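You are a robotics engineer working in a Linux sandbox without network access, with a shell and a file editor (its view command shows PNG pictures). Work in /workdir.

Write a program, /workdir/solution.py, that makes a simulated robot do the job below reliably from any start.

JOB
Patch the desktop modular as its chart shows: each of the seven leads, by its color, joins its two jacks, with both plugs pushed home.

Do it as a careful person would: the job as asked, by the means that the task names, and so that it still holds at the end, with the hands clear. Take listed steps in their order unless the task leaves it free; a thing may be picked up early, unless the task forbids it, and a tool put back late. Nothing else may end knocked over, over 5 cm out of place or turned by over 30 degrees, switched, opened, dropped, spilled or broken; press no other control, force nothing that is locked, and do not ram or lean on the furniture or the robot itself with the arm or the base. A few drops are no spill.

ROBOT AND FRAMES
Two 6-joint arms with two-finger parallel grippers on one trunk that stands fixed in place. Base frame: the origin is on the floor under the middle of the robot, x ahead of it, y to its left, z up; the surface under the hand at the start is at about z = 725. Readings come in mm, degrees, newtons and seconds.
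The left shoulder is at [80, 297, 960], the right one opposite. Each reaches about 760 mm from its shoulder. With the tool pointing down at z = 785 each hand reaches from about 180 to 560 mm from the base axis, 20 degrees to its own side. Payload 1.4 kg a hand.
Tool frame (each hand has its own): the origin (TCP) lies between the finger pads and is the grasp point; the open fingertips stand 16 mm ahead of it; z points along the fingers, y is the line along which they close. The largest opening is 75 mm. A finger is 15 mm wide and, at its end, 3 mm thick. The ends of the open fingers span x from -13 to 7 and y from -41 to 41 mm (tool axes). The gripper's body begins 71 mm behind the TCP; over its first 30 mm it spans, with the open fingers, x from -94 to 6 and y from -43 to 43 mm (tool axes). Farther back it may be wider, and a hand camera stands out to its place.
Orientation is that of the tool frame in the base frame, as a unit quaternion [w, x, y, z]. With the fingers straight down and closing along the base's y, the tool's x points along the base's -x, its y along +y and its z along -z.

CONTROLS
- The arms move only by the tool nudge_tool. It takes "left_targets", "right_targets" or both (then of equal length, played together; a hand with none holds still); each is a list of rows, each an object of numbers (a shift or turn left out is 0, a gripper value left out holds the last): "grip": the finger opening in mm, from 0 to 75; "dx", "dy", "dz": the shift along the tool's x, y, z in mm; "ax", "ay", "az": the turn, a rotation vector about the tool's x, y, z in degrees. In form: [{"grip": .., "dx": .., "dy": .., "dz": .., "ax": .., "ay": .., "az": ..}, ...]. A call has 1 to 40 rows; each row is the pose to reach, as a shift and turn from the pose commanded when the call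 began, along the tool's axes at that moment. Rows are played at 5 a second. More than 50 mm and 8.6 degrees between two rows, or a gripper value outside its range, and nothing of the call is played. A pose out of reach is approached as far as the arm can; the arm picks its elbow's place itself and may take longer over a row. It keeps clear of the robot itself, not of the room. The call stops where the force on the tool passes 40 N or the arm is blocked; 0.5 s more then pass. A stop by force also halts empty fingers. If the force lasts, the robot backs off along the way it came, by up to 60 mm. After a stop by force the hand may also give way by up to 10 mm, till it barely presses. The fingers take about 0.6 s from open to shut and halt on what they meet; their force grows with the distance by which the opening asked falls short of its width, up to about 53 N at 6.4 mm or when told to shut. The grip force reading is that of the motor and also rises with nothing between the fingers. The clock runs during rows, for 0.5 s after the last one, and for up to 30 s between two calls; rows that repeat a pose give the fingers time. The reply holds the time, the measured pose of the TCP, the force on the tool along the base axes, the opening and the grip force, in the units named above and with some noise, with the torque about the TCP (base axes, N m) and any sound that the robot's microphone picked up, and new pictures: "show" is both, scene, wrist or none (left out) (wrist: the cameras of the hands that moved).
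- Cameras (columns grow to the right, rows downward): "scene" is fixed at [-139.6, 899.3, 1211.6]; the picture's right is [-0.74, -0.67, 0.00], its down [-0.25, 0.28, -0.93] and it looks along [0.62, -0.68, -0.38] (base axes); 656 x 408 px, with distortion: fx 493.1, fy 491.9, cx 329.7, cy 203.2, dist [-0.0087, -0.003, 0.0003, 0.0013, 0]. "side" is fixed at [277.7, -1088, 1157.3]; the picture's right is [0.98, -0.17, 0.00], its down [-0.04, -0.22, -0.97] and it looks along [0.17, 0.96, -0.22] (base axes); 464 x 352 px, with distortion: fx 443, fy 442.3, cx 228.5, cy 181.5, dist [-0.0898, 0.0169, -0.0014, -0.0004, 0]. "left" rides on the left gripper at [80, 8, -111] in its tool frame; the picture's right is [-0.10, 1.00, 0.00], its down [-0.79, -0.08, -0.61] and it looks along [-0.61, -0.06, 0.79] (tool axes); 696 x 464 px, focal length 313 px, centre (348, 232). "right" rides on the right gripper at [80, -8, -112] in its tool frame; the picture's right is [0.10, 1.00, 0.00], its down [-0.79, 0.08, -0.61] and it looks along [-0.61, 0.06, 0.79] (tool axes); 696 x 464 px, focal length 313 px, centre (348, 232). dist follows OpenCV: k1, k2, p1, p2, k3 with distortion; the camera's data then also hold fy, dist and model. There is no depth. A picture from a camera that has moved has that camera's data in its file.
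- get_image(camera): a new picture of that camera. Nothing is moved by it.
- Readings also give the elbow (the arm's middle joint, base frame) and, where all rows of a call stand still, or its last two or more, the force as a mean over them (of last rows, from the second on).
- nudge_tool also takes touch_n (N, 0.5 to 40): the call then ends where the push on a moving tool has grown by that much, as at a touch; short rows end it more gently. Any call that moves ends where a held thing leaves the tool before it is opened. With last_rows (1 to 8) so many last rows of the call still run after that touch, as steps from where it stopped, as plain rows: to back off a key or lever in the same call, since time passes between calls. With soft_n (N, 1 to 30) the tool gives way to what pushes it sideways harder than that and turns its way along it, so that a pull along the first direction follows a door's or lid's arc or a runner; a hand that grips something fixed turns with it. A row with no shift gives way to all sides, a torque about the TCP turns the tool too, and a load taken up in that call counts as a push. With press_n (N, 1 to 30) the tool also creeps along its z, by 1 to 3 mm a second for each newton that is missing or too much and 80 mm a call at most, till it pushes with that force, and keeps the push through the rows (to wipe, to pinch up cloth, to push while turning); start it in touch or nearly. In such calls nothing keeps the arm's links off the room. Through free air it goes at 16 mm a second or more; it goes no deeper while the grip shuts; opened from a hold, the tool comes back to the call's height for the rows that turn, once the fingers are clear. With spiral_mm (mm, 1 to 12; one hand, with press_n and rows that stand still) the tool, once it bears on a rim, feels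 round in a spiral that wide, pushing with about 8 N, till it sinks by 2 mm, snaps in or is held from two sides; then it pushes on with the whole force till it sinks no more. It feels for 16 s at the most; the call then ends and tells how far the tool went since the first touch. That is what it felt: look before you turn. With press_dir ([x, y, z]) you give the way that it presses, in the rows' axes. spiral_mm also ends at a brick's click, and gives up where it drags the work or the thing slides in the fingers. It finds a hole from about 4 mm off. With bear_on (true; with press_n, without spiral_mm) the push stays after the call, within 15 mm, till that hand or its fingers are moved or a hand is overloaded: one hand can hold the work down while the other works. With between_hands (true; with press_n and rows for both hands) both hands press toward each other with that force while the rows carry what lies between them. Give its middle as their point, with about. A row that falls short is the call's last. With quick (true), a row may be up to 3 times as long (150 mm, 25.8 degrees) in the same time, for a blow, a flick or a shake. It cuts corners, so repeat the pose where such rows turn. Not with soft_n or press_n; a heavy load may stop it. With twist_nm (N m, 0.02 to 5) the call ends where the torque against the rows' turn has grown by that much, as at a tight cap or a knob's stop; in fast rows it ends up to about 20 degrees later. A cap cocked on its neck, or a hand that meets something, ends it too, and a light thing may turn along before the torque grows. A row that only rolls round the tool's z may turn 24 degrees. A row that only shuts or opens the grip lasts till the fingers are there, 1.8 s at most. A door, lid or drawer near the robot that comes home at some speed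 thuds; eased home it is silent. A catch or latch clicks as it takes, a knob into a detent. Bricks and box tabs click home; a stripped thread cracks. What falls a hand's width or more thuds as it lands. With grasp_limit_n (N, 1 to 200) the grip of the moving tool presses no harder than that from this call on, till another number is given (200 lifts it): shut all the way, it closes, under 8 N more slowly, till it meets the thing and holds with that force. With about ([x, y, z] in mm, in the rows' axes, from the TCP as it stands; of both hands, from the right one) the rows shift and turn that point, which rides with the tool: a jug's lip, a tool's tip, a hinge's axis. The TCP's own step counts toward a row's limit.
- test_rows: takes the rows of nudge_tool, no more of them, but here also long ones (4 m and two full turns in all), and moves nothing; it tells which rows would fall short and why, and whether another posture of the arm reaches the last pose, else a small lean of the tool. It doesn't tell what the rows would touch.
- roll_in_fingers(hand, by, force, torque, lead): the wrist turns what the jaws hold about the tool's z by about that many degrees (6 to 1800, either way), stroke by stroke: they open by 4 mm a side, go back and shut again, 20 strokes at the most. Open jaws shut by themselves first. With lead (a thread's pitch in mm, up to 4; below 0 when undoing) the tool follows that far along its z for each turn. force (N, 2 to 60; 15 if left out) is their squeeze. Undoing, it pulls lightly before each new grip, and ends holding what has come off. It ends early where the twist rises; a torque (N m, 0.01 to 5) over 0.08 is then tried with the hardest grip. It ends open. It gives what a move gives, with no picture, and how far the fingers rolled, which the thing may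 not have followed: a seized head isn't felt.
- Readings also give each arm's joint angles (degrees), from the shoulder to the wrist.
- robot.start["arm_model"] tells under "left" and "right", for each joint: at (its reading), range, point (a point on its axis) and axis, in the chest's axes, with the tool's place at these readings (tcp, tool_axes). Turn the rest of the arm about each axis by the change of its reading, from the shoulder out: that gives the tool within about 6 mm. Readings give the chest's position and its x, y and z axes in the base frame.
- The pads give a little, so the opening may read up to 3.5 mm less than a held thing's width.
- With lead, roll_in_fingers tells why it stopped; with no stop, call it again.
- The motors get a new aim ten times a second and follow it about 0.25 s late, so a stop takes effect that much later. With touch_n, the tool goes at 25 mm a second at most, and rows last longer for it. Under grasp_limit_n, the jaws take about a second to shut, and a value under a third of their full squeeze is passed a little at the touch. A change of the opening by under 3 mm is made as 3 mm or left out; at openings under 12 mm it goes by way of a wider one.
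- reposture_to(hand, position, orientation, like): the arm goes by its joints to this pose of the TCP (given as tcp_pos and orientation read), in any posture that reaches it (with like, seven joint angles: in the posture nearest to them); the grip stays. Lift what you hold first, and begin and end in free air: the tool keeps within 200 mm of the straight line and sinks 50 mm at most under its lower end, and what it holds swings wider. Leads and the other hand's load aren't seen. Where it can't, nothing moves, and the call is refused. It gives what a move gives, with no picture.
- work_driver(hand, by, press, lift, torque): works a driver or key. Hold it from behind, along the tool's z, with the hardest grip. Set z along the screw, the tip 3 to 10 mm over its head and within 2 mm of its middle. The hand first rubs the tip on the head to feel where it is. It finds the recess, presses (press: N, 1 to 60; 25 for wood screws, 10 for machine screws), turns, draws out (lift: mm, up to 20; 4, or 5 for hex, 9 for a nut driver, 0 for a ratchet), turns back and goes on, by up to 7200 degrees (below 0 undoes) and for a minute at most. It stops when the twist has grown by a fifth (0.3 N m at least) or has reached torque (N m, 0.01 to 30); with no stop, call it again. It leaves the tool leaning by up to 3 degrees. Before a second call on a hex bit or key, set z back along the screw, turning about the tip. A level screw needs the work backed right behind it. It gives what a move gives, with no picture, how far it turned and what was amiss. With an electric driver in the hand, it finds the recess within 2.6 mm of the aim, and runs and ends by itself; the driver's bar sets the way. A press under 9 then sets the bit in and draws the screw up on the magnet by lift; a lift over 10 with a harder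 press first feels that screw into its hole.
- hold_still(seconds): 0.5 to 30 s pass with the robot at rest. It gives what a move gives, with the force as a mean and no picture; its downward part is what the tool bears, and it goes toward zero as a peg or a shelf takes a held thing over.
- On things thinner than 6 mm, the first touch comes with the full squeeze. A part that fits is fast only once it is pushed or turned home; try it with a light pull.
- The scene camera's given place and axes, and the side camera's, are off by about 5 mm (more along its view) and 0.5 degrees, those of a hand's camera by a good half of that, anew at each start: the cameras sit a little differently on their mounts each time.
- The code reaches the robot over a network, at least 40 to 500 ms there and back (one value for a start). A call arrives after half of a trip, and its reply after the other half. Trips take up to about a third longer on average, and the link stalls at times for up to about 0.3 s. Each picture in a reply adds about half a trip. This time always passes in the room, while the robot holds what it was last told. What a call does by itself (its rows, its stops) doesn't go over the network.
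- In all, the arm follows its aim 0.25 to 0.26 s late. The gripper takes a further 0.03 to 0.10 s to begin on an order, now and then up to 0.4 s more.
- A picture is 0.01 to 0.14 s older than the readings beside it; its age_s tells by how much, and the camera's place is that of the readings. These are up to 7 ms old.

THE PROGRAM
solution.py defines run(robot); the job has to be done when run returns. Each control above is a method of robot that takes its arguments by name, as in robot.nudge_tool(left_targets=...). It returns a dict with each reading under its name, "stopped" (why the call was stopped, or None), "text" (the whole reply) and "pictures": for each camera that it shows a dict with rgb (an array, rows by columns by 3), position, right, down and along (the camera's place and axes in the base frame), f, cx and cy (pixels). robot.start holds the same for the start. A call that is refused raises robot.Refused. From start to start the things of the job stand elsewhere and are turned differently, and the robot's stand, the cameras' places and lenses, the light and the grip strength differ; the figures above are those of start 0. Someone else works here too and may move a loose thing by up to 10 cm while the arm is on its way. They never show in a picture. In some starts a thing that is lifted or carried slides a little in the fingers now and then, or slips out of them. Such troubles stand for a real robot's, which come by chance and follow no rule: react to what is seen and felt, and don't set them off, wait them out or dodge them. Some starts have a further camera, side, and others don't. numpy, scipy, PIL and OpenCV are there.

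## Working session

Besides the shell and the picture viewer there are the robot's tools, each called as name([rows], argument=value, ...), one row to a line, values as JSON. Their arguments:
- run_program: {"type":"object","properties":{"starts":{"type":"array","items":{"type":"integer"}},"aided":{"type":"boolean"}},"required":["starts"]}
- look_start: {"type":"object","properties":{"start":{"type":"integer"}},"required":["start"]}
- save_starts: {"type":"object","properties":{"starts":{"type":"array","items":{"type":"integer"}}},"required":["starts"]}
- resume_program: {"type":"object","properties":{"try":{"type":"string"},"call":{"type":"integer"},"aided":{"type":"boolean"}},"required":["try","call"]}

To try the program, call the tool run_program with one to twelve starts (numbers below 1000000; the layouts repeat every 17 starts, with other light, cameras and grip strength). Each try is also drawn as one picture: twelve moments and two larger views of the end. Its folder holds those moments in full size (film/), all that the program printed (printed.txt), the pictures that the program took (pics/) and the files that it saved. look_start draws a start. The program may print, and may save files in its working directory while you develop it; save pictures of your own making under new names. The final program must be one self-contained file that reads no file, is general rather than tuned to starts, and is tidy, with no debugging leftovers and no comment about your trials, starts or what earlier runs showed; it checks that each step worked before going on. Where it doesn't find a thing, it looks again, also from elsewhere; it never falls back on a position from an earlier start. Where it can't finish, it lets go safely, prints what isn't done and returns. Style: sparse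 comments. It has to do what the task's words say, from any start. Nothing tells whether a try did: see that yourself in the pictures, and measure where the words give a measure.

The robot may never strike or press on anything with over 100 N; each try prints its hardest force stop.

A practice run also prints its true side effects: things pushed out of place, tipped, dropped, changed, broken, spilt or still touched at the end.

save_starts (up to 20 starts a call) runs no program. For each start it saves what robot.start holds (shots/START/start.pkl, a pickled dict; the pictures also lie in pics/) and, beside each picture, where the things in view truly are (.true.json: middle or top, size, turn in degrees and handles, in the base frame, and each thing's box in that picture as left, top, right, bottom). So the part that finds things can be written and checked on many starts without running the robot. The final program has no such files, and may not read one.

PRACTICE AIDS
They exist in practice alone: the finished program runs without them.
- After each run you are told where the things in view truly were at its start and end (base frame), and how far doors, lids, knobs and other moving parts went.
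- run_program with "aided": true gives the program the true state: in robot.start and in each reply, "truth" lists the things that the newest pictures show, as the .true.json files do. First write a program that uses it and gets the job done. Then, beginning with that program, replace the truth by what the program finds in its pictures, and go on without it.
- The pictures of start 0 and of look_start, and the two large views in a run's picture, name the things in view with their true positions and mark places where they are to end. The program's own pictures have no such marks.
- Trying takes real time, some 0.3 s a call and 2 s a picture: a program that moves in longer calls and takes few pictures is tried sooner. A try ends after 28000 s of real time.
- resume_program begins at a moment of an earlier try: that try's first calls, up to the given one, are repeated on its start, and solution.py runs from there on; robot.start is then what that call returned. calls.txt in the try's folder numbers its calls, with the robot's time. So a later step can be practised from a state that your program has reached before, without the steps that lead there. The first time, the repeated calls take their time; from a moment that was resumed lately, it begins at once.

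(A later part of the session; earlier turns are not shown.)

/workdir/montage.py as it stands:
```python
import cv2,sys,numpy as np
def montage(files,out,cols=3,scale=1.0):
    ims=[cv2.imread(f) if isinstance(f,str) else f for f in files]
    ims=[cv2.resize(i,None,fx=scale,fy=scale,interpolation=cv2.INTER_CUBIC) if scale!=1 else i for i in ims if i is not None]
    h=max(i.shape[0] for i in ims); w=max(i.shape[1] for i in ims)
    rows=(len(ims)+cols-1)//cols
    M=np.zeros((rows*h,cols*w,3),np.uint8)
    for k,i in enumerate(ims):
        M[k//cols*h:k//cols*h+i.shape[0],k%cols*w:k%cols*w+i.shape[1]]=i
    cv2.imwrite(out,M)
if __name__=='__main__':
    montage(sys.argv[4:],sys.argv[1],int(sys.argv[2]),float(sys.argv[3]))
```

View /workdir/v/a.png

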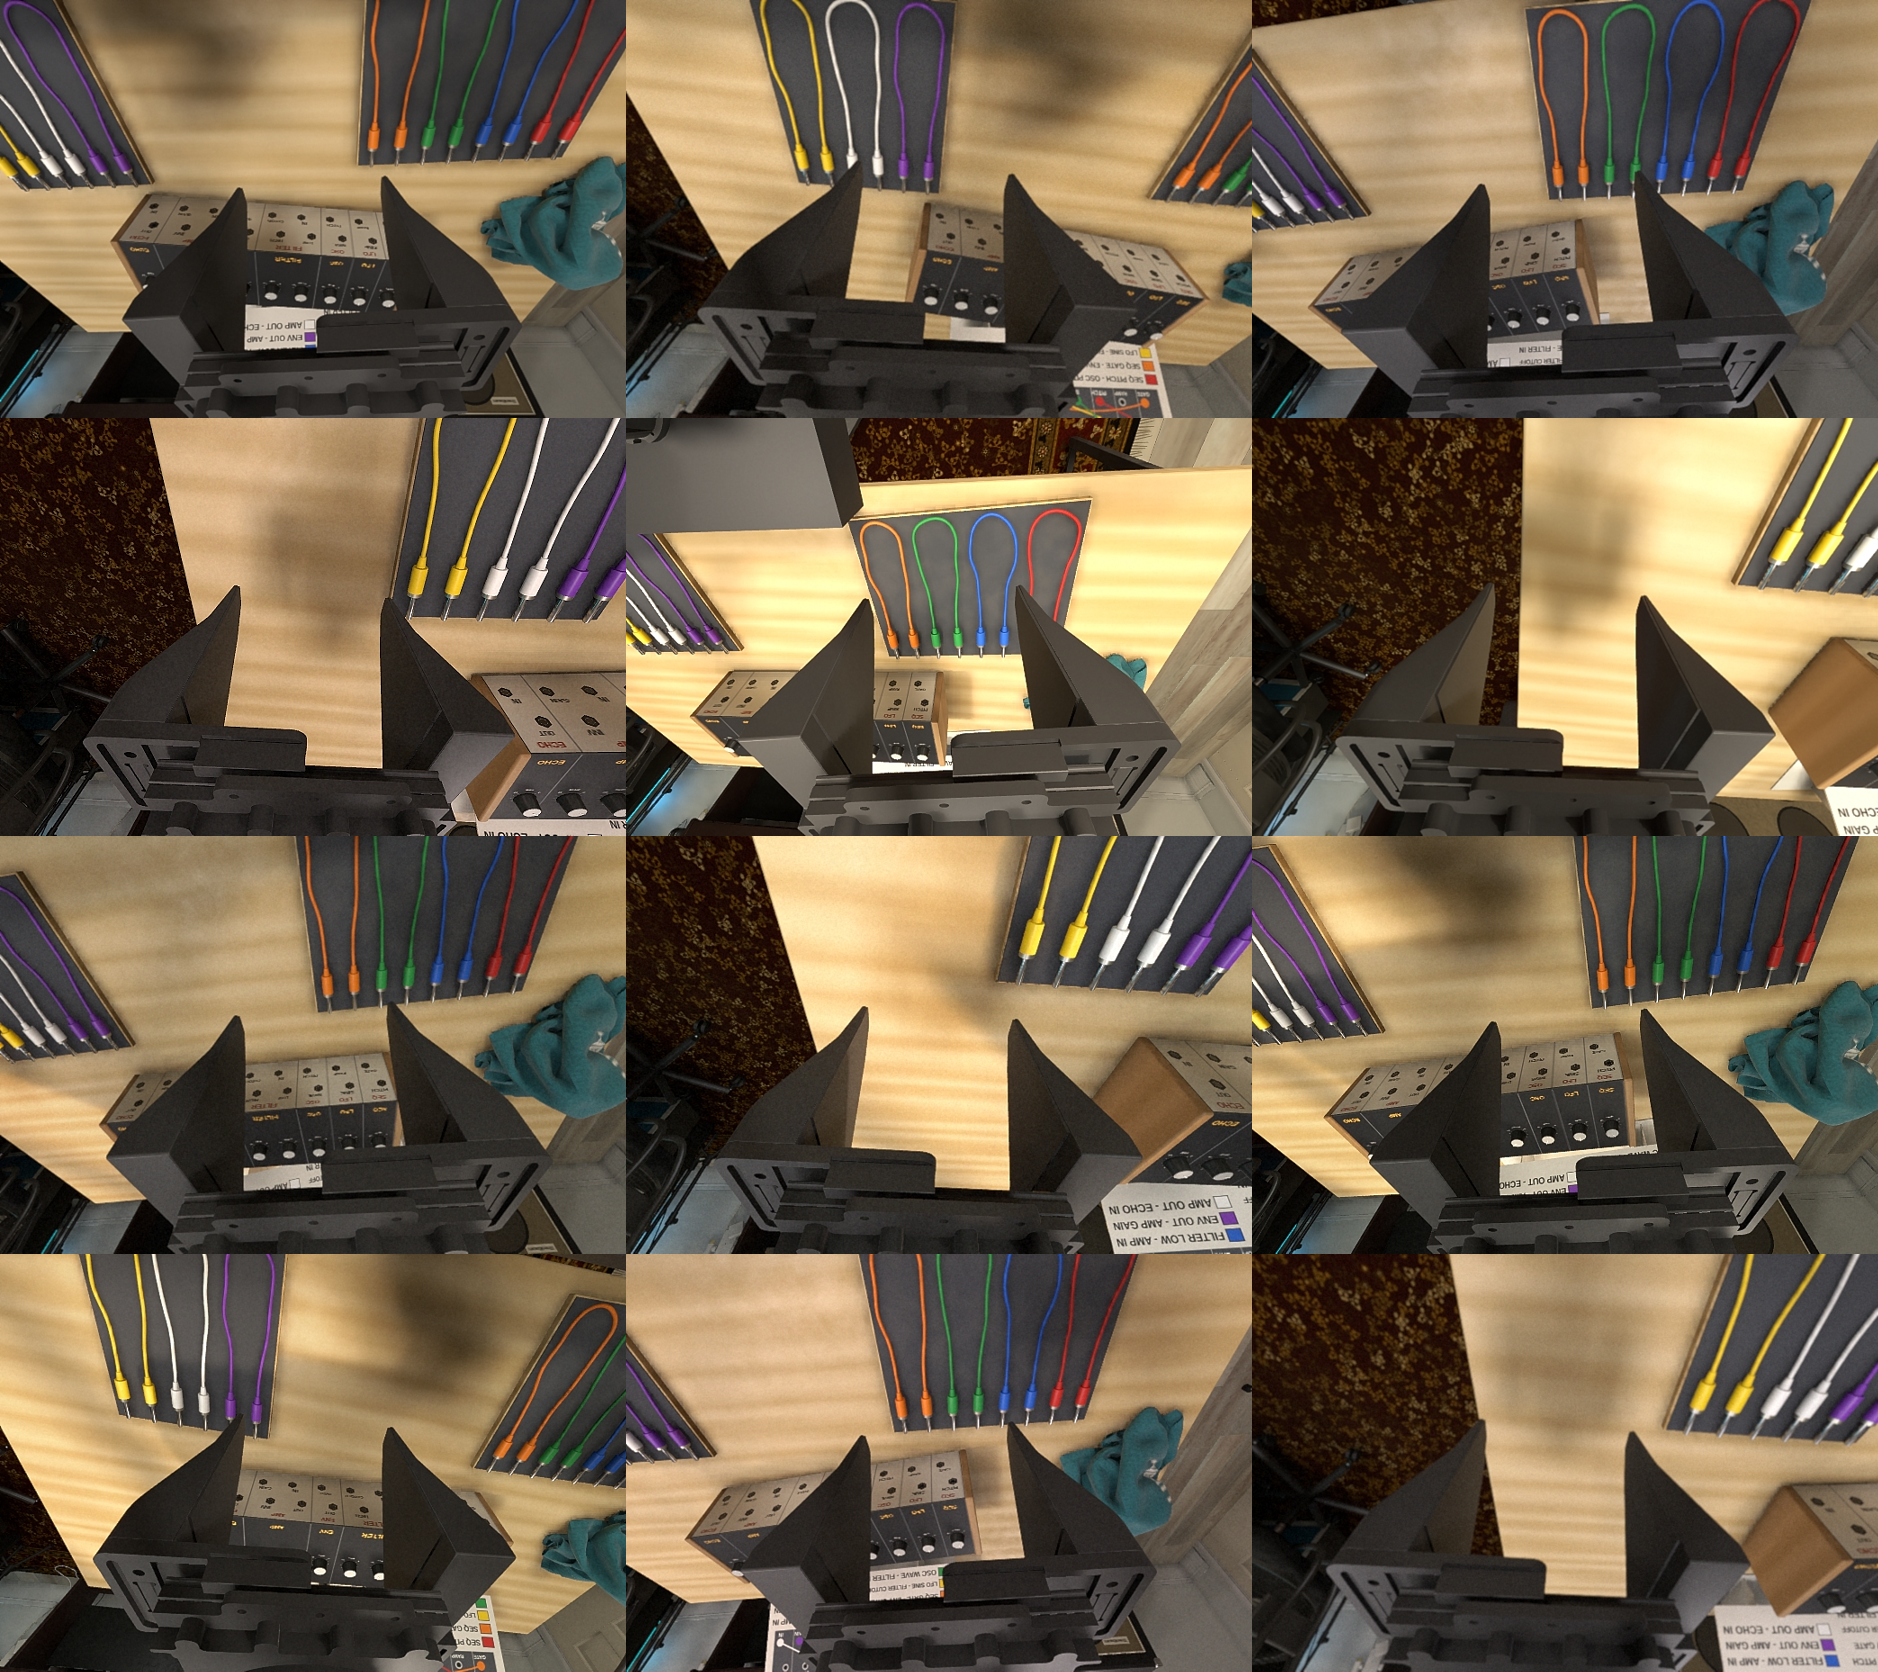

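```bash
cd /workdir; python3 - <<'E'
import pickle,numpy as np
d=pickle.load(open('shots/0/start.pkl','rb'))
c=d['pictures']['scene']
def ray(c,u,v): return c['along']+c['right']*(u-c['cx'])/c['f']+c['down']*(v-c['cy'])/c['f']
def onz(u,v,z):
    r=ray(c,130+u/5-.4,80+v/5-.4); return c['position']+r*(z-c['position'][2])/r[2]
a=onz(557,965,725); b=onz(1195,628,725); e=onz(297,858,725)
print(a,b,e,np.linalg.norm(a-b))
n=np.cross(b-a,[0,0,1]); n/=np.linalg.norm(n)
def onp(u,v):
    r=ray(c,130+u/5-.4,80+v/5-.4); return c['position']+r*((a-c['position'])@n)/(r@n)
for p in [(547,700),(582,778),(672,737),(755,697),(832,662),(905,627),(973,597),(1036,566),(1097,538),(1153,511),(623,859),(708,816),(788,775),(861,737),(931,702),(995,668),(1058,637),(1115,607),(1170,580)]:
    print(onp(*p).round(1))
print(onz(110,690,725))
E
python3 - <<'E'
import cv2
i=cv2.imread('/workdir/shots/13/pics/000_scene.png')[0:300,150:600]
j=cv2.imread('/workdir/shots/2/pics/000_right.png')[130:280,420:645]
cv2.imwrite('/workdir/v/c.png',cv2.vconcat([cv2.resize(i,None,fx=3,fy=3,interpolation=cv2.INTER_CUBIC),cv2.resize(j,None,fx=6,fy=6,interpolation=cv2.INTER_CUBIC)]))
E
```

```text
[553.67826982 396.70831404 725.        ] [584.53719494 -42.76518953 725.        ] [706.10015767 415.01455313 725.        ] 440.5555964873629
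[554.  391.7 836.2]
[555.  377.4 798.4]
[558.4 329.4 798.2]
[561.7 281.8 799.1]
[565.1 234.6 798.9]
[568.4 186.9 799.6]
[571.7 139.4 799. ]
[575.   92.7 800.1]
[578.4  44.7 800.1]
[581.7  -2.  800.9]
[556.3 359.3 756. ]
[559.6 311.8 756.2]
[563.  264.  756.7]
[566.3 217.4 757.4]
[569.6 169.8 757.5]
[572.9 123.5 758.6]
[576.3  75.1 758.4]
[579.5  28.8 759.3]
[582.8 -18.6 759.1]
[926.82797464 378.11467526 725.        ]
```

View /workdir/v/c.png

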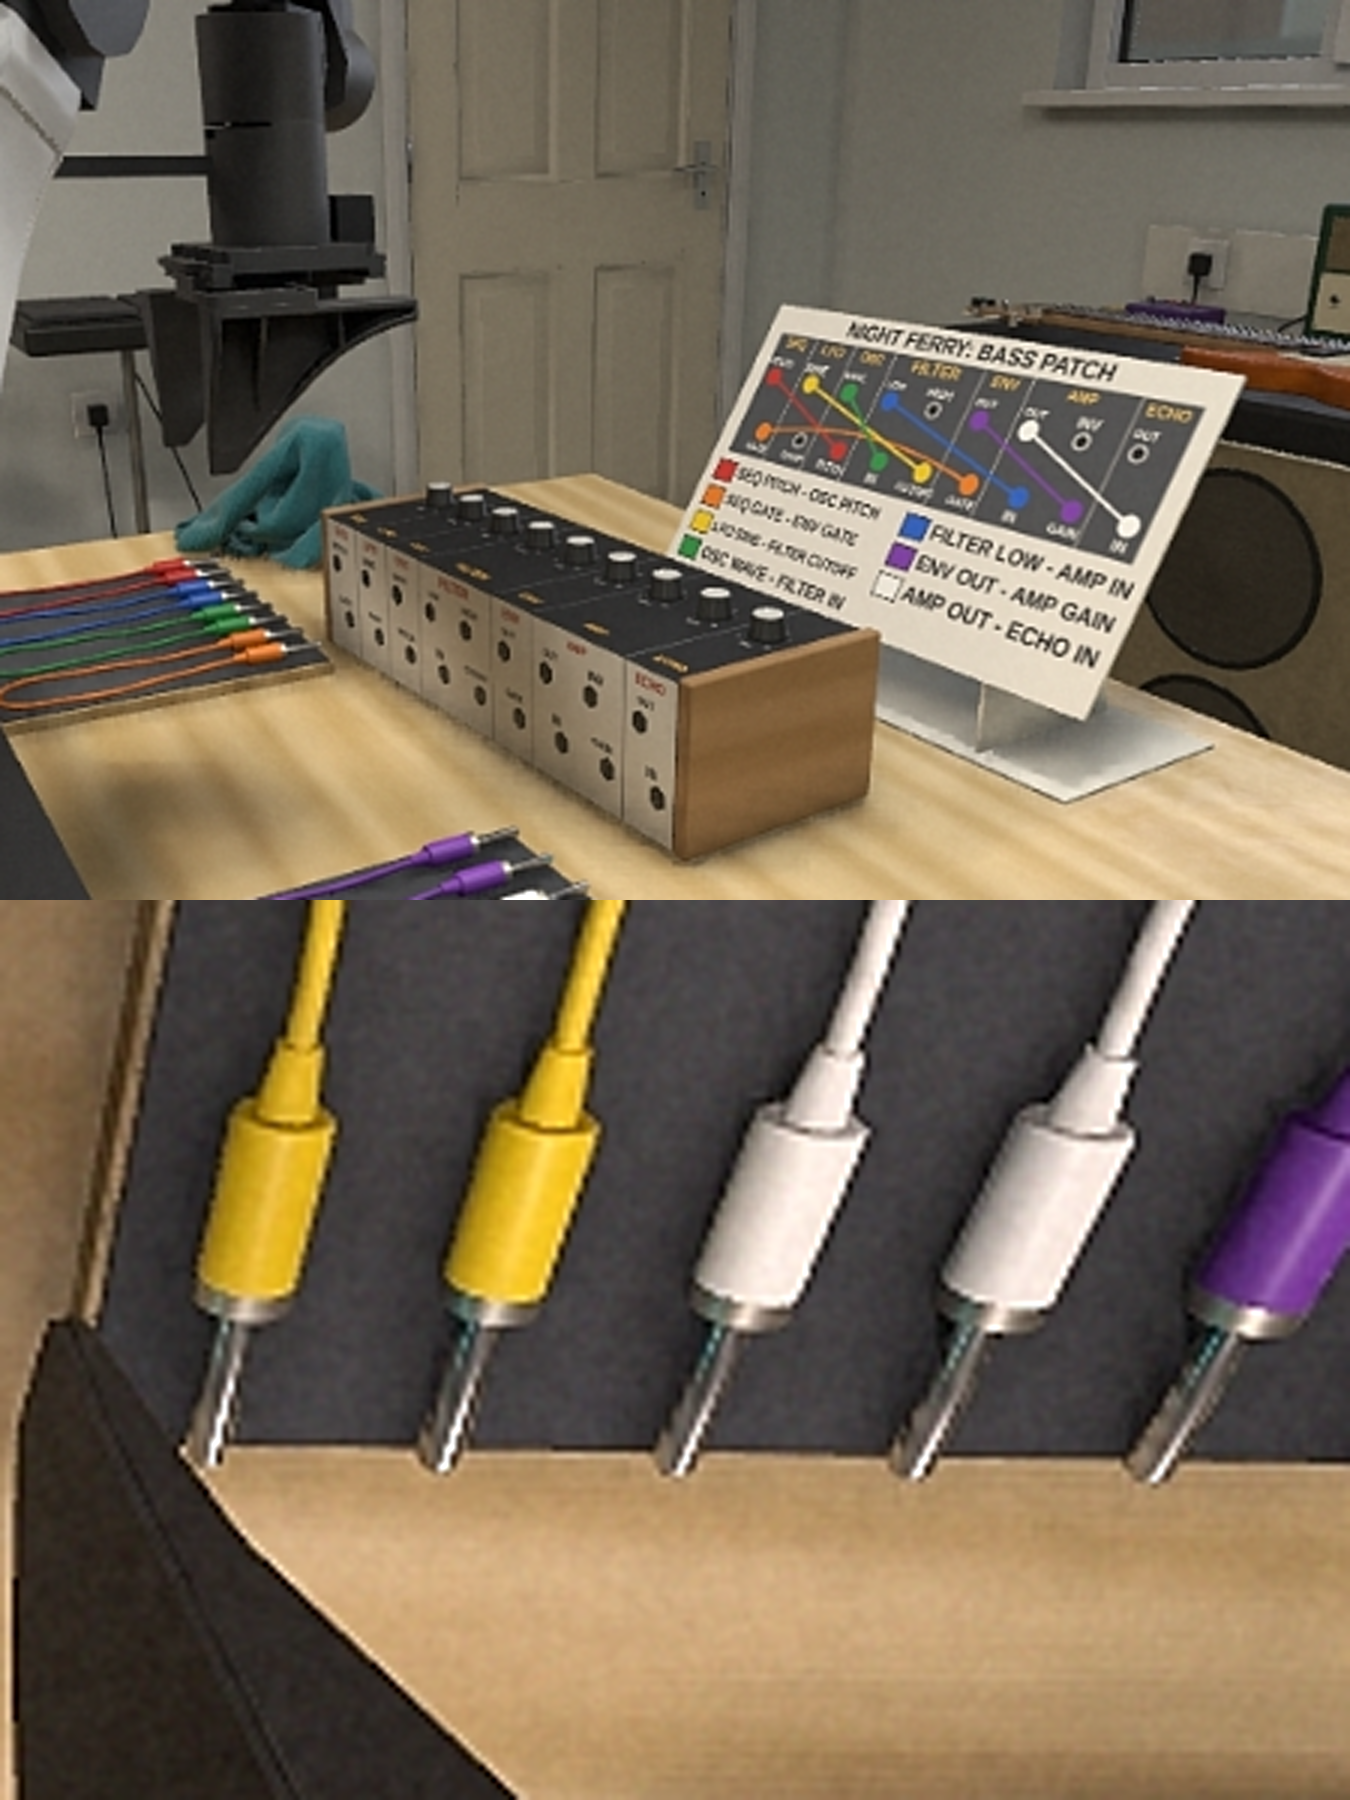

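```bash
cd /workdir; cat > explib.py <<'E'
import numpy as np, pickle, time
from scipy.spatial.transform import Rotation as Rot
np.set_printoptions(precision=2,suppress=True,linewidth=200)
def qR(q): return Rot.from_quat([q[1],q[2],q[3],q[0]]).as_matrix()
def toolR(yaw,tilt,roll=0):
    return Rot.from_euler('ZYX',[yaw,-tilt,roll],degrees=True).as_matrix()@np.diag([-1.,1,-1])
LOG=[]
class Arm:
    def __init__(s,robot,side):
        s.r=robot; s.side=side; s.upd(robot.start); s.cp=s.p.copy(); s.cR=s.R.copy(); s.grip=75
    def upd(s,o):
        s.o=o; s.p=np.array(o[s.side+'_tcp_pos'],float); s.R=qR(o[s.side+'_orientation']); s.F=np.array(o[s.side+'_contact_force'])
    def rows(s,poses,grip=None):
        out=[]
        for p,R in poses:
            d=s.cR.T@(p-s.cp); a=Rot.from_matrix(s.cR.T@R).as_rotvec(degrees=True)
            r=dict(dx=d[0],dy=d[1],dz=d[2],ax=a[0],ay=a[1],az=a[2])
            if grip is not None: r['grip']=grip
            out.append({k:float(v) for k,v in r.items()})
        return out
    def go(s,p,R=None,grip=None,step=30,hold=0,tag='',**kw):
        p=np.array(p,float); R=s.cR if R is None else R
        rv=Rot.from_matrix(s.cR.T@R).as_rotvec()
        n=int(max(1,np.ceil(np.linalg.norm(p-s.cp)/step),np.ceil(np.degrees(np.linalg.norm(rv))/6)))
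        poses=[(s.cp+(p-s.cp)*k/n,s.cR@Rot.from_rotvec(rv*k/n).as_matrix()) for k in range(1,n+1)]+[(p,R)]*hold
        return s.play(poses,grip,tag,**kw)
    def play(s,poses,grip=None,tag='',**kw):
        o=s.r.nudge_tool(**{s.side+'_targets':s.rows(poses,grip)},**kw)
        s.cp,s.cR=poses[-1][0].copy(),poses[-1][1].copy(); s.upd(o)
        s.pr(tag); return o
    def pr(s,tag):
        o=s.o
        print(tag,s.side[0],'t',o['clock'],'cmd',s.cp,'err',s.p-s.cp,'rot',Rot.from_matrix(s.R@s.cR.T).as_rotvec(degrees=True),'F',s.F,'w',o[s.side+'_gripper_width'],o['stopped'] or '')
        LOG.append(dict(tag=tag,side=s.side,cp=s.cp.copy(),cR=s.cR.copy(),o=o))
def dump(): pickle.dump(LOG,open('log.pkl','wb'))
E
cat > e1.py <<'E'
def run(robot):
    t0=time.time()
    import os; print(os.getcwd(),os.listdir('.'))
    L=Arm(robot,'left'); Rr=Arm(robot,'right')
    Rr.go([330,-250,950],toolR(0,20),show='wrist')
    o=L.go([400,200,950],toolR(0,30),show='wrist'); print(o['text'])
    L.go([480,200,1000],toolR(0,55),show='wrist')
    L.go([430,200,870],toolR(0,30),show='wrist')
    for y in (330,200,60):
        L.go([480,y,810],toolR(0,30),show='both',grip=75 if y!=200 else 14)
    L.go([480,200,810],toolR(0,30),grip=14)
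    for ax in range(3):
        for sg in (1,-1,-1,1):
            for k in range(3):
                d=np.zeros(3); d[ax]=sg*1.5
                L.go(L.cp+d,tag='step%d'%ax,show='wrist' if k==2 else 'none')
    L.go([430,330,880],toolR(0,30),grip=40)
    L.go([445,324,800],toolR(0,30),show='both')
    L.go([445,545,800],toolR(0,30),show='both')
    Rr.go([455,-176,800],toolR(0,30),grip=40,show='both')
    Rr.go([455,-100,850],toolR(0,30))
    Rr.go([480,20,810],toolR(0,30),show='wrist')
    Rr.go([480,200,810],toolR(0,30),show='both')
    print(time.time()-t0)
    dump()
E
cat explib.py e1.py > solution.py
```

```text
(no output)
```

run_program(starts=[0], aided=true)

```text
start 0: the program ran to its end; ended at 61 s after 51 calls; force stops 0; side effects: none; picture: runs/002_start0/film.png
truly, at the start (base frame, mm): red synth lead middle [333.0, 568.0, 740.0]; red synth plug middle [457.0, 582.0, 744.0], turned -92.0 degrees; red synth plug middle [456.0, 545.0, 744.0], turned -92.0 degrees; orange synth lead middle [326.0, 346.0, 740.0]; orange synth plug middle [450.0, 360.0, 744.0], turned -92.0 degrees; orange synth plug middle [449.0, 324.0, 744.0], turned -92.0 degrees; yellow synth lead middle [338.0, -194.0, 740.0]; yellow synth plug middle [462.0, -176.0, 744.0], turned -90.0 degrees; yellow synth plug middle [462.0, -213.0, 744.0], turned -90.0 degrees; green synth lead middle [328.0, 420.0, 740.0]; green synth plug middle [452.0, 434.0, 744.0], turned -92.0 degrees; green synth plug middle [451.0, 397.0, 744.0], turned -92.0 degrees; blue synth lead middle [330.0, 493.0, 740.0]; blue synth plug middle [455.0, 508.0, 744.0], turned -92.0 degrees; blue synth plug middle [453.0, 471.0, 744.0], turned -92.0 degrees; purple synth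 lead middle [338.0, -46.0, 740.0]
truly, at the end (base frame, mm): red synth lead middle [333.0, 568.0, 740.0]; red synth plug middle [457.0, 582.0, 744.0], turned -92.0 degrees; red synth plug middle [456.0, 545.0, 744.0], turned -92.0 degrees; orange synth lead middle [326.0, 346.0, 740.0]; orange synth plug middle [450.0, 360.0, 744.0], turned -92.0 degrees; orange synth plug middle [449.0, 324.0, 744.0], turned -92.0 degrees; yellow synth lead middle [338.0, -194.0, 740.0]; yellow synth plug middle [462.0, -176.0, 744.0], turned -90.0 degrees; yellow synth plug middle [462.0, -213.0, 744.0], turned -90.0 degrees; green synth lead middle [328.0, 420.0, 740.0]; green synth plug middle [452.0, 434.0, 744.0], turned -92.0 degrees; green synth plug middle [451.0, 397.0, 744.0], turned -92.0 degrees; blue synth lead middle [330.0, 493.0, 740.0]; blue synth plug middle [455.0, 508.0, 744.0], turned -92.0 degrees; blue synth plug middle [453.0, 471.0, 744.0], turned -92.0 degrees; purple synth lead middle [338.0, -46.0, 740.0]
.9 -9.5] rot [0.75 1.76 0.32] F [-1.1  0.1 -0.6] w 13.8 
step1 l t 34.6 cmd [480.  195.5 810. ] err [-7.5  6.2 -9.4] rot [0.75 1.76 0.32] F [-0.4  1.  -0.7] w 13.8 
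step1 l t 35.6 cmd [480. 197. 810.] err [-7.4  4.7 -9.3] rot [0.75 1.62 0.32] F [ 0.6 -0.1 -1.6] w 13.8 
step1 l t 36.5 cmd [480.  198.5 810. ] err [-7.3  3.3 -9.2] rot [0.75 1.62 0.32] F [ 0.3 -0.2 -1. ] w 13.8 
step1 l t 37.4 cmd [480. 200. 810.] err [-6.8  2.9 -9.4] rot [0.72 1.62 0.43] F [ 0.9  0.1 -1.1] w 13.8 
step2 l t 38.3 cmd [480.  200.  811.5] err [ -6.7   3.3 -10.8] rot [0.69 1.62 0.54] F [-0.8 -0.8 -1.2] w 13.8 
step2 l t 39.2 cmd [480. 200. 813.] err [ -6.6   3.  -12. ] rot [0.69 1.62 0.54] F [ 0.9 -0.2 -2.4] w 13.8 
step2 l t 40.1 cmd [480.  200.  814.5] err [ -6.5   2.9 -13.3] rot [0.72 1.62 0.43] F [-0.4  0.6 -2.6] w 13.8 
step2 l t 41.1 cmd [480. 200. 813.] err [ -6.3   3.2 -11.7] rot [0.72 1.51 0.43] F [-0.5  0.  -3.7] w 13.8 
step2 l t 42.0 cmd [480.  200.  811.5] err [ -6.2   2.9 -10.1] rot [0.72 1.51 0.43] F [-1.1 -0.5 -1.2] w 13.8 
step2 l t 42.9 cmd [480. 200. 810.] err [-6.2  2.7 -8.6] rot [0.72 1.51 0.43] F [-0.7 -0.6 -0.7] w 13.8 
step2 l t 43.8 cmd [480.  200.  808.5] err [-6.1  3.  -7.1] rot [0.72 1.51 0.43] F [ 0.  -0.5 -1.1] w 13.8 
step2 l t 44.7 cmd [480. 200. 807.] err [-6.   3.1 -5.6] rot [0.72 1.51 0.43] F [ 0.4 -0.8 -0.6] w 13.8 
step2 l t 45.6 cmd [480.  200.  805.5] err [-5.8  3.1 -3.9] rot [0.6 1.4 0.4] F [ 0.6 -0.3 -0.3] w 13.8 
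step2 l t 46.6 cmd [480. 200. 807.] err [-5.7  3.2 -5.3] rot [0.6 1.4 0.4] F [ 0.3 -0.2 -0.8] w 13.8 
step2 l t 47.5 cmd [480.  200.  808.5] err [-5.7  2.7 -6.7] rot [0.6 1.4 0.4] F [ 0.6 -0.1  0.1] w 13.8 
step2 l t 48.3 cmd [480. 200. 810.] err [-5.6  3.2 -8. ] rot [0.6 1.4 0.4] F [ 0.6  0.9 -1.4] w 13.8 
 l t 50.3 cmd [430. 330. 880.] err [10.7  4.3  2.8] rot [ 0.5  -1.32  1.68] F [ 3.2  1.3 -0.1] w 39.8 
 l t 51.6 cmd [445. 324. 800.] err [-3.5  4.9  4.7] rot [0.05 1.29 0.25] F [0.7 0.3 0.7] w 39.8 
 l t 54.1 cmd [445. 545. 800.] err [0.8 4.3 5.2] rot [ 1.36 -0.85  1.55] F [-3.4 -3.2  1.2] w 39.8 
 r t 56.3 cmd [ 455. -176.  800.] err [-12.9  -5.1  -0.4] rot [-0.1   2.23  0.8 ] F [-3.8 -1.4  0.8] w 40.0 
 r t 58.0 cmd [ 455. -100.  850.] err [4.1 3.6 6.7] rot [ 1.64 -1.58  1.39] F [-4.1 -2.2  0.7] w 40.0 
 r t 59.7 cmd [480.  20. 810.] err [3.3 3.4 6.9] rot [ 1.39 -0.85  1.44] F [-4.1 -4.3  0.2] w 40.0 
 r t 61.1 cmd [480. 200. 810.] err [ 13.7 -79.2  18.5] rot [ 3.62 -2.66  1.56] F [-2.2 -2.3  2. ] w 40.0 
33.45589303970337
```

```bash
cd /workdir; ls runs/002_start0 runs/002_start0/pics; head -60 runs/002_start0/printed.txt | cut -c1-220; head -5 runs/002_start0/calls.txt | cut -c1-300
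```

```text
runs/002_start0:
calls.txt
film
film.png
log.pkl
pics
printed.txt
solution.py

runs/002_start0/pics:
000_left.json
000_left.png
000_right.json
000_right.png
000_scene.json
000_scene.png
000_side.json
000_side.png
001_right.json
001_right.png
002_left.json
002_left.png
003_left.json
003_left.png
005_left.json
005_left.png
006_left.json
006_left.png
006_scene.json
006_scene.png
007_left.json
007_left.png
007_scene.json
007_scene.png
008_left.json
008_left.png
008_scene.json
008_scene.png
012_left.json
012_left.png
016_left.json
016_left.png
019_left.json
019_left.png
023_left.json
023_left.png
026_left.json
026_left.png
030_left.json
030_left.png
033_left.json
033_left.png
037_left.json
037_left.png
040_left.json
040_left.png
044_left.json
044_left.png
047_left.json
047_left.png
051_left.json
051_left.png
053_left.json
053_left.png
053_scene.json
053_scene.png
054_left.json
054_left.png
054_scene.json
054_scene.png
055_right.json
055_right.png
055_scene.json
055_scene.png
057_right.json
057_right.png
058_right.json
058_right.png
058_scene.json
058_scene.png
/workdir/runs/002_start0 ['.link', 'solution.py', 'printed.txt', 'pics']
 r t 2.5 cmd [ 330. -250.  950.] err [-3.  -2.4  0.1] rot [-0.6   1.58 -1.85] F [3.6 1.1 1.7] w 75.0 
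 l t 4.3 cmd [400. 200. 950.] err [-8.2  0.5 -6.3] rot [ 0.13  3.76 -0.92] F [ 4.5 -0.8  1.1] w 75.0 
clock: 4.3
left_tcp_pos: [391.8, 200.5, 943.7]
left_orientation: [0.227, 0.008, 0.974, -0.001]
left_contact_force: [4.5, -0.8, 1.1]
left_moment: [-0.02, 0.06, -0.03]
left_gripper_width: 75.0
left_gripper_force: 0.0
left_joint angles: [18.4, 3.0, 0.0, 110.9, 40.9, 97.7, 15.8]
left_elbow: [91.9, 289.2, 1224.0]
right_tcp_pos: [330.5, -252.3, 949.8]
right_orientation: [0.167, 0.008, 0.986, -0.006]
right_contact_force: [4.1, 0.4, 1.5]
right_moment: [-0.02, 0.04, -0.05]
right_gripper_width: 75.0
right_gripper_force: 0.0
right_joint angles: [10.9, -7.0, 0.0, 117.8, 50.5, 94.4, 11.0]
right_elbow: [47.9, -302.1, 1222.0]
left joints allow a turn about the tool's z of: [140.0, -100.0]
chest position: [-0.2, -0.0, 960.0]
chest axes: [[1.0, 0.0, 0.0], [0.0, 1.0, 0.0], [0.0, 0.0, 1.0]]
 l t 6.0 cmd [ 480.  200. 1000.] err [-3.  -3.8 -6.3] rot [-0.61  2.54 -0.32] F [ 3.8 -1.8  2.4] w 75.0 
 l t 7.8 cmd [430. 200. 870.] err [ 8.  -1.4 11.6] rot [ 0.4  -2.52 -0.6 ] F [-1.  -0.5  0.7] w 75.0 
 l t 9.8 cmd [480. 330. 810.] err [-10.3   2.1  -1.2] rot [0.42 1.51 1.54] F [-4.8 -1.   0.8] w 75.0 
 l t 11.7 cmd [480. 200. 810.] err [-4.3 -0.8  3.8] rot [-1.   -0.74 -1.57] F [-3.6  0.6  1. ] w 14.2 
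 l t 13.6 cmd [480.  60. 810.] err [ 2.  -5.3  6.8] rot [-1.58 -1.32 -1.61] F [-4.1  3.2  0.7] w 74.6 
 l t 15.4 cmd [480. 200. 810.] err [ -6.9   1.4 -11.4] rot [1.05 2.09 1.83] F [ 4.6 -1.3 -0.7] w 13.8 
step0 l t 16.3 cmd [481.5 200.  810. ] err [ -6.8   1.2 -10.9] rot [0.82 1.98 0.93] F [ 2.6 -1.2 -2.4] w 13.8 
step0 l t 17.2 cmd [483. 200. 810.] err [ -8.2   1.3 -11. ] rot [0.77 1.87 0.68] F [ 1.6 -1.3 -1.7] w 13.8 
step0 l t 18.1 cmd [484.5 200.  810. ] err [ -9.7   1.3 -11. ] rot [0.77 1.87 0.68] F [-0.3  0.  -1.1] w 13.8 
step0 l t 19.1 cmd [483. 200. 810.] err [ -8.1   1.4 -10.8] rot [0.77 1.87 0.68] F [ 0.6 -1.5 -1.1] w 13.8 
step0 l t 20.0 cmd [481.5 200.  810. ] err [ -6.5   1.4 -10.6] rot [0.77 1.87 0.68] F [ 2.4 -1.5 -1.6] w 13.8 
step0 l t 20.8 cmd [480. 200. 810.] err [ -5.    1.4 -10.5] rot [0.77 1.76 0.68] F [ 4.3 -1.  -2.1] w 13.8 
step0 l t 21.8 cmd [478.5 200.  810. ] err [ -3.5   1.3 -10.4] rot [0.69 1.76 0.54] F [ 5.2 -0.4 -1.7] w 13.8 
step0 l t 22.7 cmd [477. 200. 810.] err [ -2.8   1.3 -10.4] rot [0.69 1.76 0.54] F [ 4.4 -2.3 -0.7] w 13.8 
step0 l t 23.6 cmd [475.5 200.  810. ] err [ -3.7   1.6 -10.1] rot [0.69 1.76 0.54] F [ 4.1 -2.1 -1.7] w 13.8 
step0 l t 24.6 cmd [477. 200. 810.] err [ -4.9   2.  -10. ] rot [0.66 1.76 0.65] F [ 2.8 -1.1 -1.4] w 13.8 
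step0 l t 25.5 cmd [478.5 200.  810. ] err [ -6.4   2.1 -10. ] rot [0.66 1.76 0.65] F [ 2.  -1.1 -1.9] w 13.8 
step0 l t 26.4 cmd [480. 200. 810.] err [ -7.9   2.4 -10.3] rot [0.66 1.76 0.65] F [ 0.8  0.  -0.8] w 13.8 
step1 l t 27.3 cmd [480.  201.5 810. ] err [ -7.8   0.9 -10.2] rot [0.66 1.76 0.65] F [ 1.1 -1.2 -2.6] w 13.8 
step1 l t 28.2 cmd [480. 203. 810.] err [-7.4  0.5 -9.9] rot [0.69 1.76 0.54] F [ 1.1 -1.6 -1.2] w 13.8 
step1 l t 29.1 cmd [480.  204.5 810. ] err [ -7.3   0.1 -10. ] rot [0.69 1.76 0.54] F [ 1.2 -1.7 -1.8] w 13.8 
step1 l t 30.1 cmd [480. 203. 810.] err [-7.2  1.6 -9.9] rot [0.69 1.76 0.54] F [ 1.  -0.4 -1.4] w 13.8 
step1 l t 31.0 cmd [480.  201.5 810. ] err [-7.2  2.9 -9.8] rot [0.69 1.76 0.54] F [ 1.  -0.5 -1.1] w 13.8 
step1 l t 31.9 cmd [480. 200. 810.] err [ -7.4   2.8 -10. ] rot [0.72 1.76 0.43] F [ 0.4 -0.1 -1.6] w 13.8 
step1 l t 32.9 cmd [480.  198.5 810. ] err [-7.6  3.7 -9.6] rot [0.75 1.76 0.32] F [-0.2  0.1 -1.8] w 13.8 
step1 l t 33.8 cmd [480. 197. 810.] err [-7.6  4.9 -9.5] rot [0.75 1.76 0.32] F [-1.1  0.1 -0.6] w 13.8 
step1 l t 34.6 cmd [480.  195.5 810. ] err [-7.5  6.2 -9.4] rot [0.75 1.76 0.32] F [-0.4  1.  -0.7] w 13.8 
step1 l t 35.6 cmd [480. 197. 810.] err [-7.4  4.7 -9.3] rot [0.75 1.62 0.32] F [ 0.6 -0.1 -1.6] w 13.8 
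step1 l t 36.5 cmd [480.  198.5 810. ] err [-7.3  3.3 -9.2] rot [0.75 1.62 0.32] F [ 0.3 -0.2 -1. ] w 13.8 
step1 l t 37.4 cmd [480. 200. 810.] err [-6.8  2.9 -9.4] rot [0.72 1.62 0.43] F [ 0.9  0.1 -1.1] w 13.8 
step2 l t 38.3 cmd [480.  200.  811.5] err [ -6.7   3.3 -10.8] rot [0.69 1.62 0.54] F [-0.8 -0.8 -1.2] w 13.8 
step2 l t 39.2 cmd [480. 200. 813.] err [ -6.6   3.  -12. ] rot [0.69 1.62 0.54] F [ 0.9 -0.2 -2.4] w 13.8 
step2 l t 40.1 cmd [480.  200.  814.5] err [ -6.5   2.9 -13.3] rot [0.72 1.62 0.43] F [-0.4  0.6 -2.6] w 13.8 
step2 l t 41.1 cmd [480. 200. 813.] err [ -6.3   3.2 -11.7] rot [0.72 1.51 0.43] F [-0.5  0.  -3.7] w 13.8 
step2 l t 42.0 cmd [480.  200.  811.5] err [ -6.2   2.9 -10.1] rot [0.72 1.51 0.43] F [-1.1 -0.5 -1.2] w 13.8 
step2 l t 42.9 cmd [480. 200. 810.] err [-6.2  2.7 -8.6] rot [0.72 1.51 0.43] F [-0.7 -0.6 -0.7] w 13.8 
step2 l t 43.8 cmd [480.  200.  808.5] err [-6.1  3.  -7.1] rot [0.72 1.51 0.43] F [ 0.  -0.5 -1.1] w 13.8 
1 2.5 s nudge_tool
2 4.3 s nudge_tool
3 6.0 s nudge_tool
4 7.8 s nudge_tool
5 9.8 s nudge_tool
```

```bash
cd /workdir; P=runs/002_start0/pics; python3 montage.py v/a.png 3 0.95 $P/{002_left,003_left,005_left,006_left,007_left,008_left,053_left,054_left,055_right,007_scene,053_scene,058_scene}.png; cat $P/007_left.json
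```

```text
{"position": [351.3, 211.4, 869.2], "right": [0.1113, 0.9932, 0.0327], "down": [0.3597, -0.0709, 0.9304], "along": [0.9265, -0.0918, -0.3651], "f": 313.0, "cx": 348.0, "cy": 232.0, "age_s": 0.101}
```

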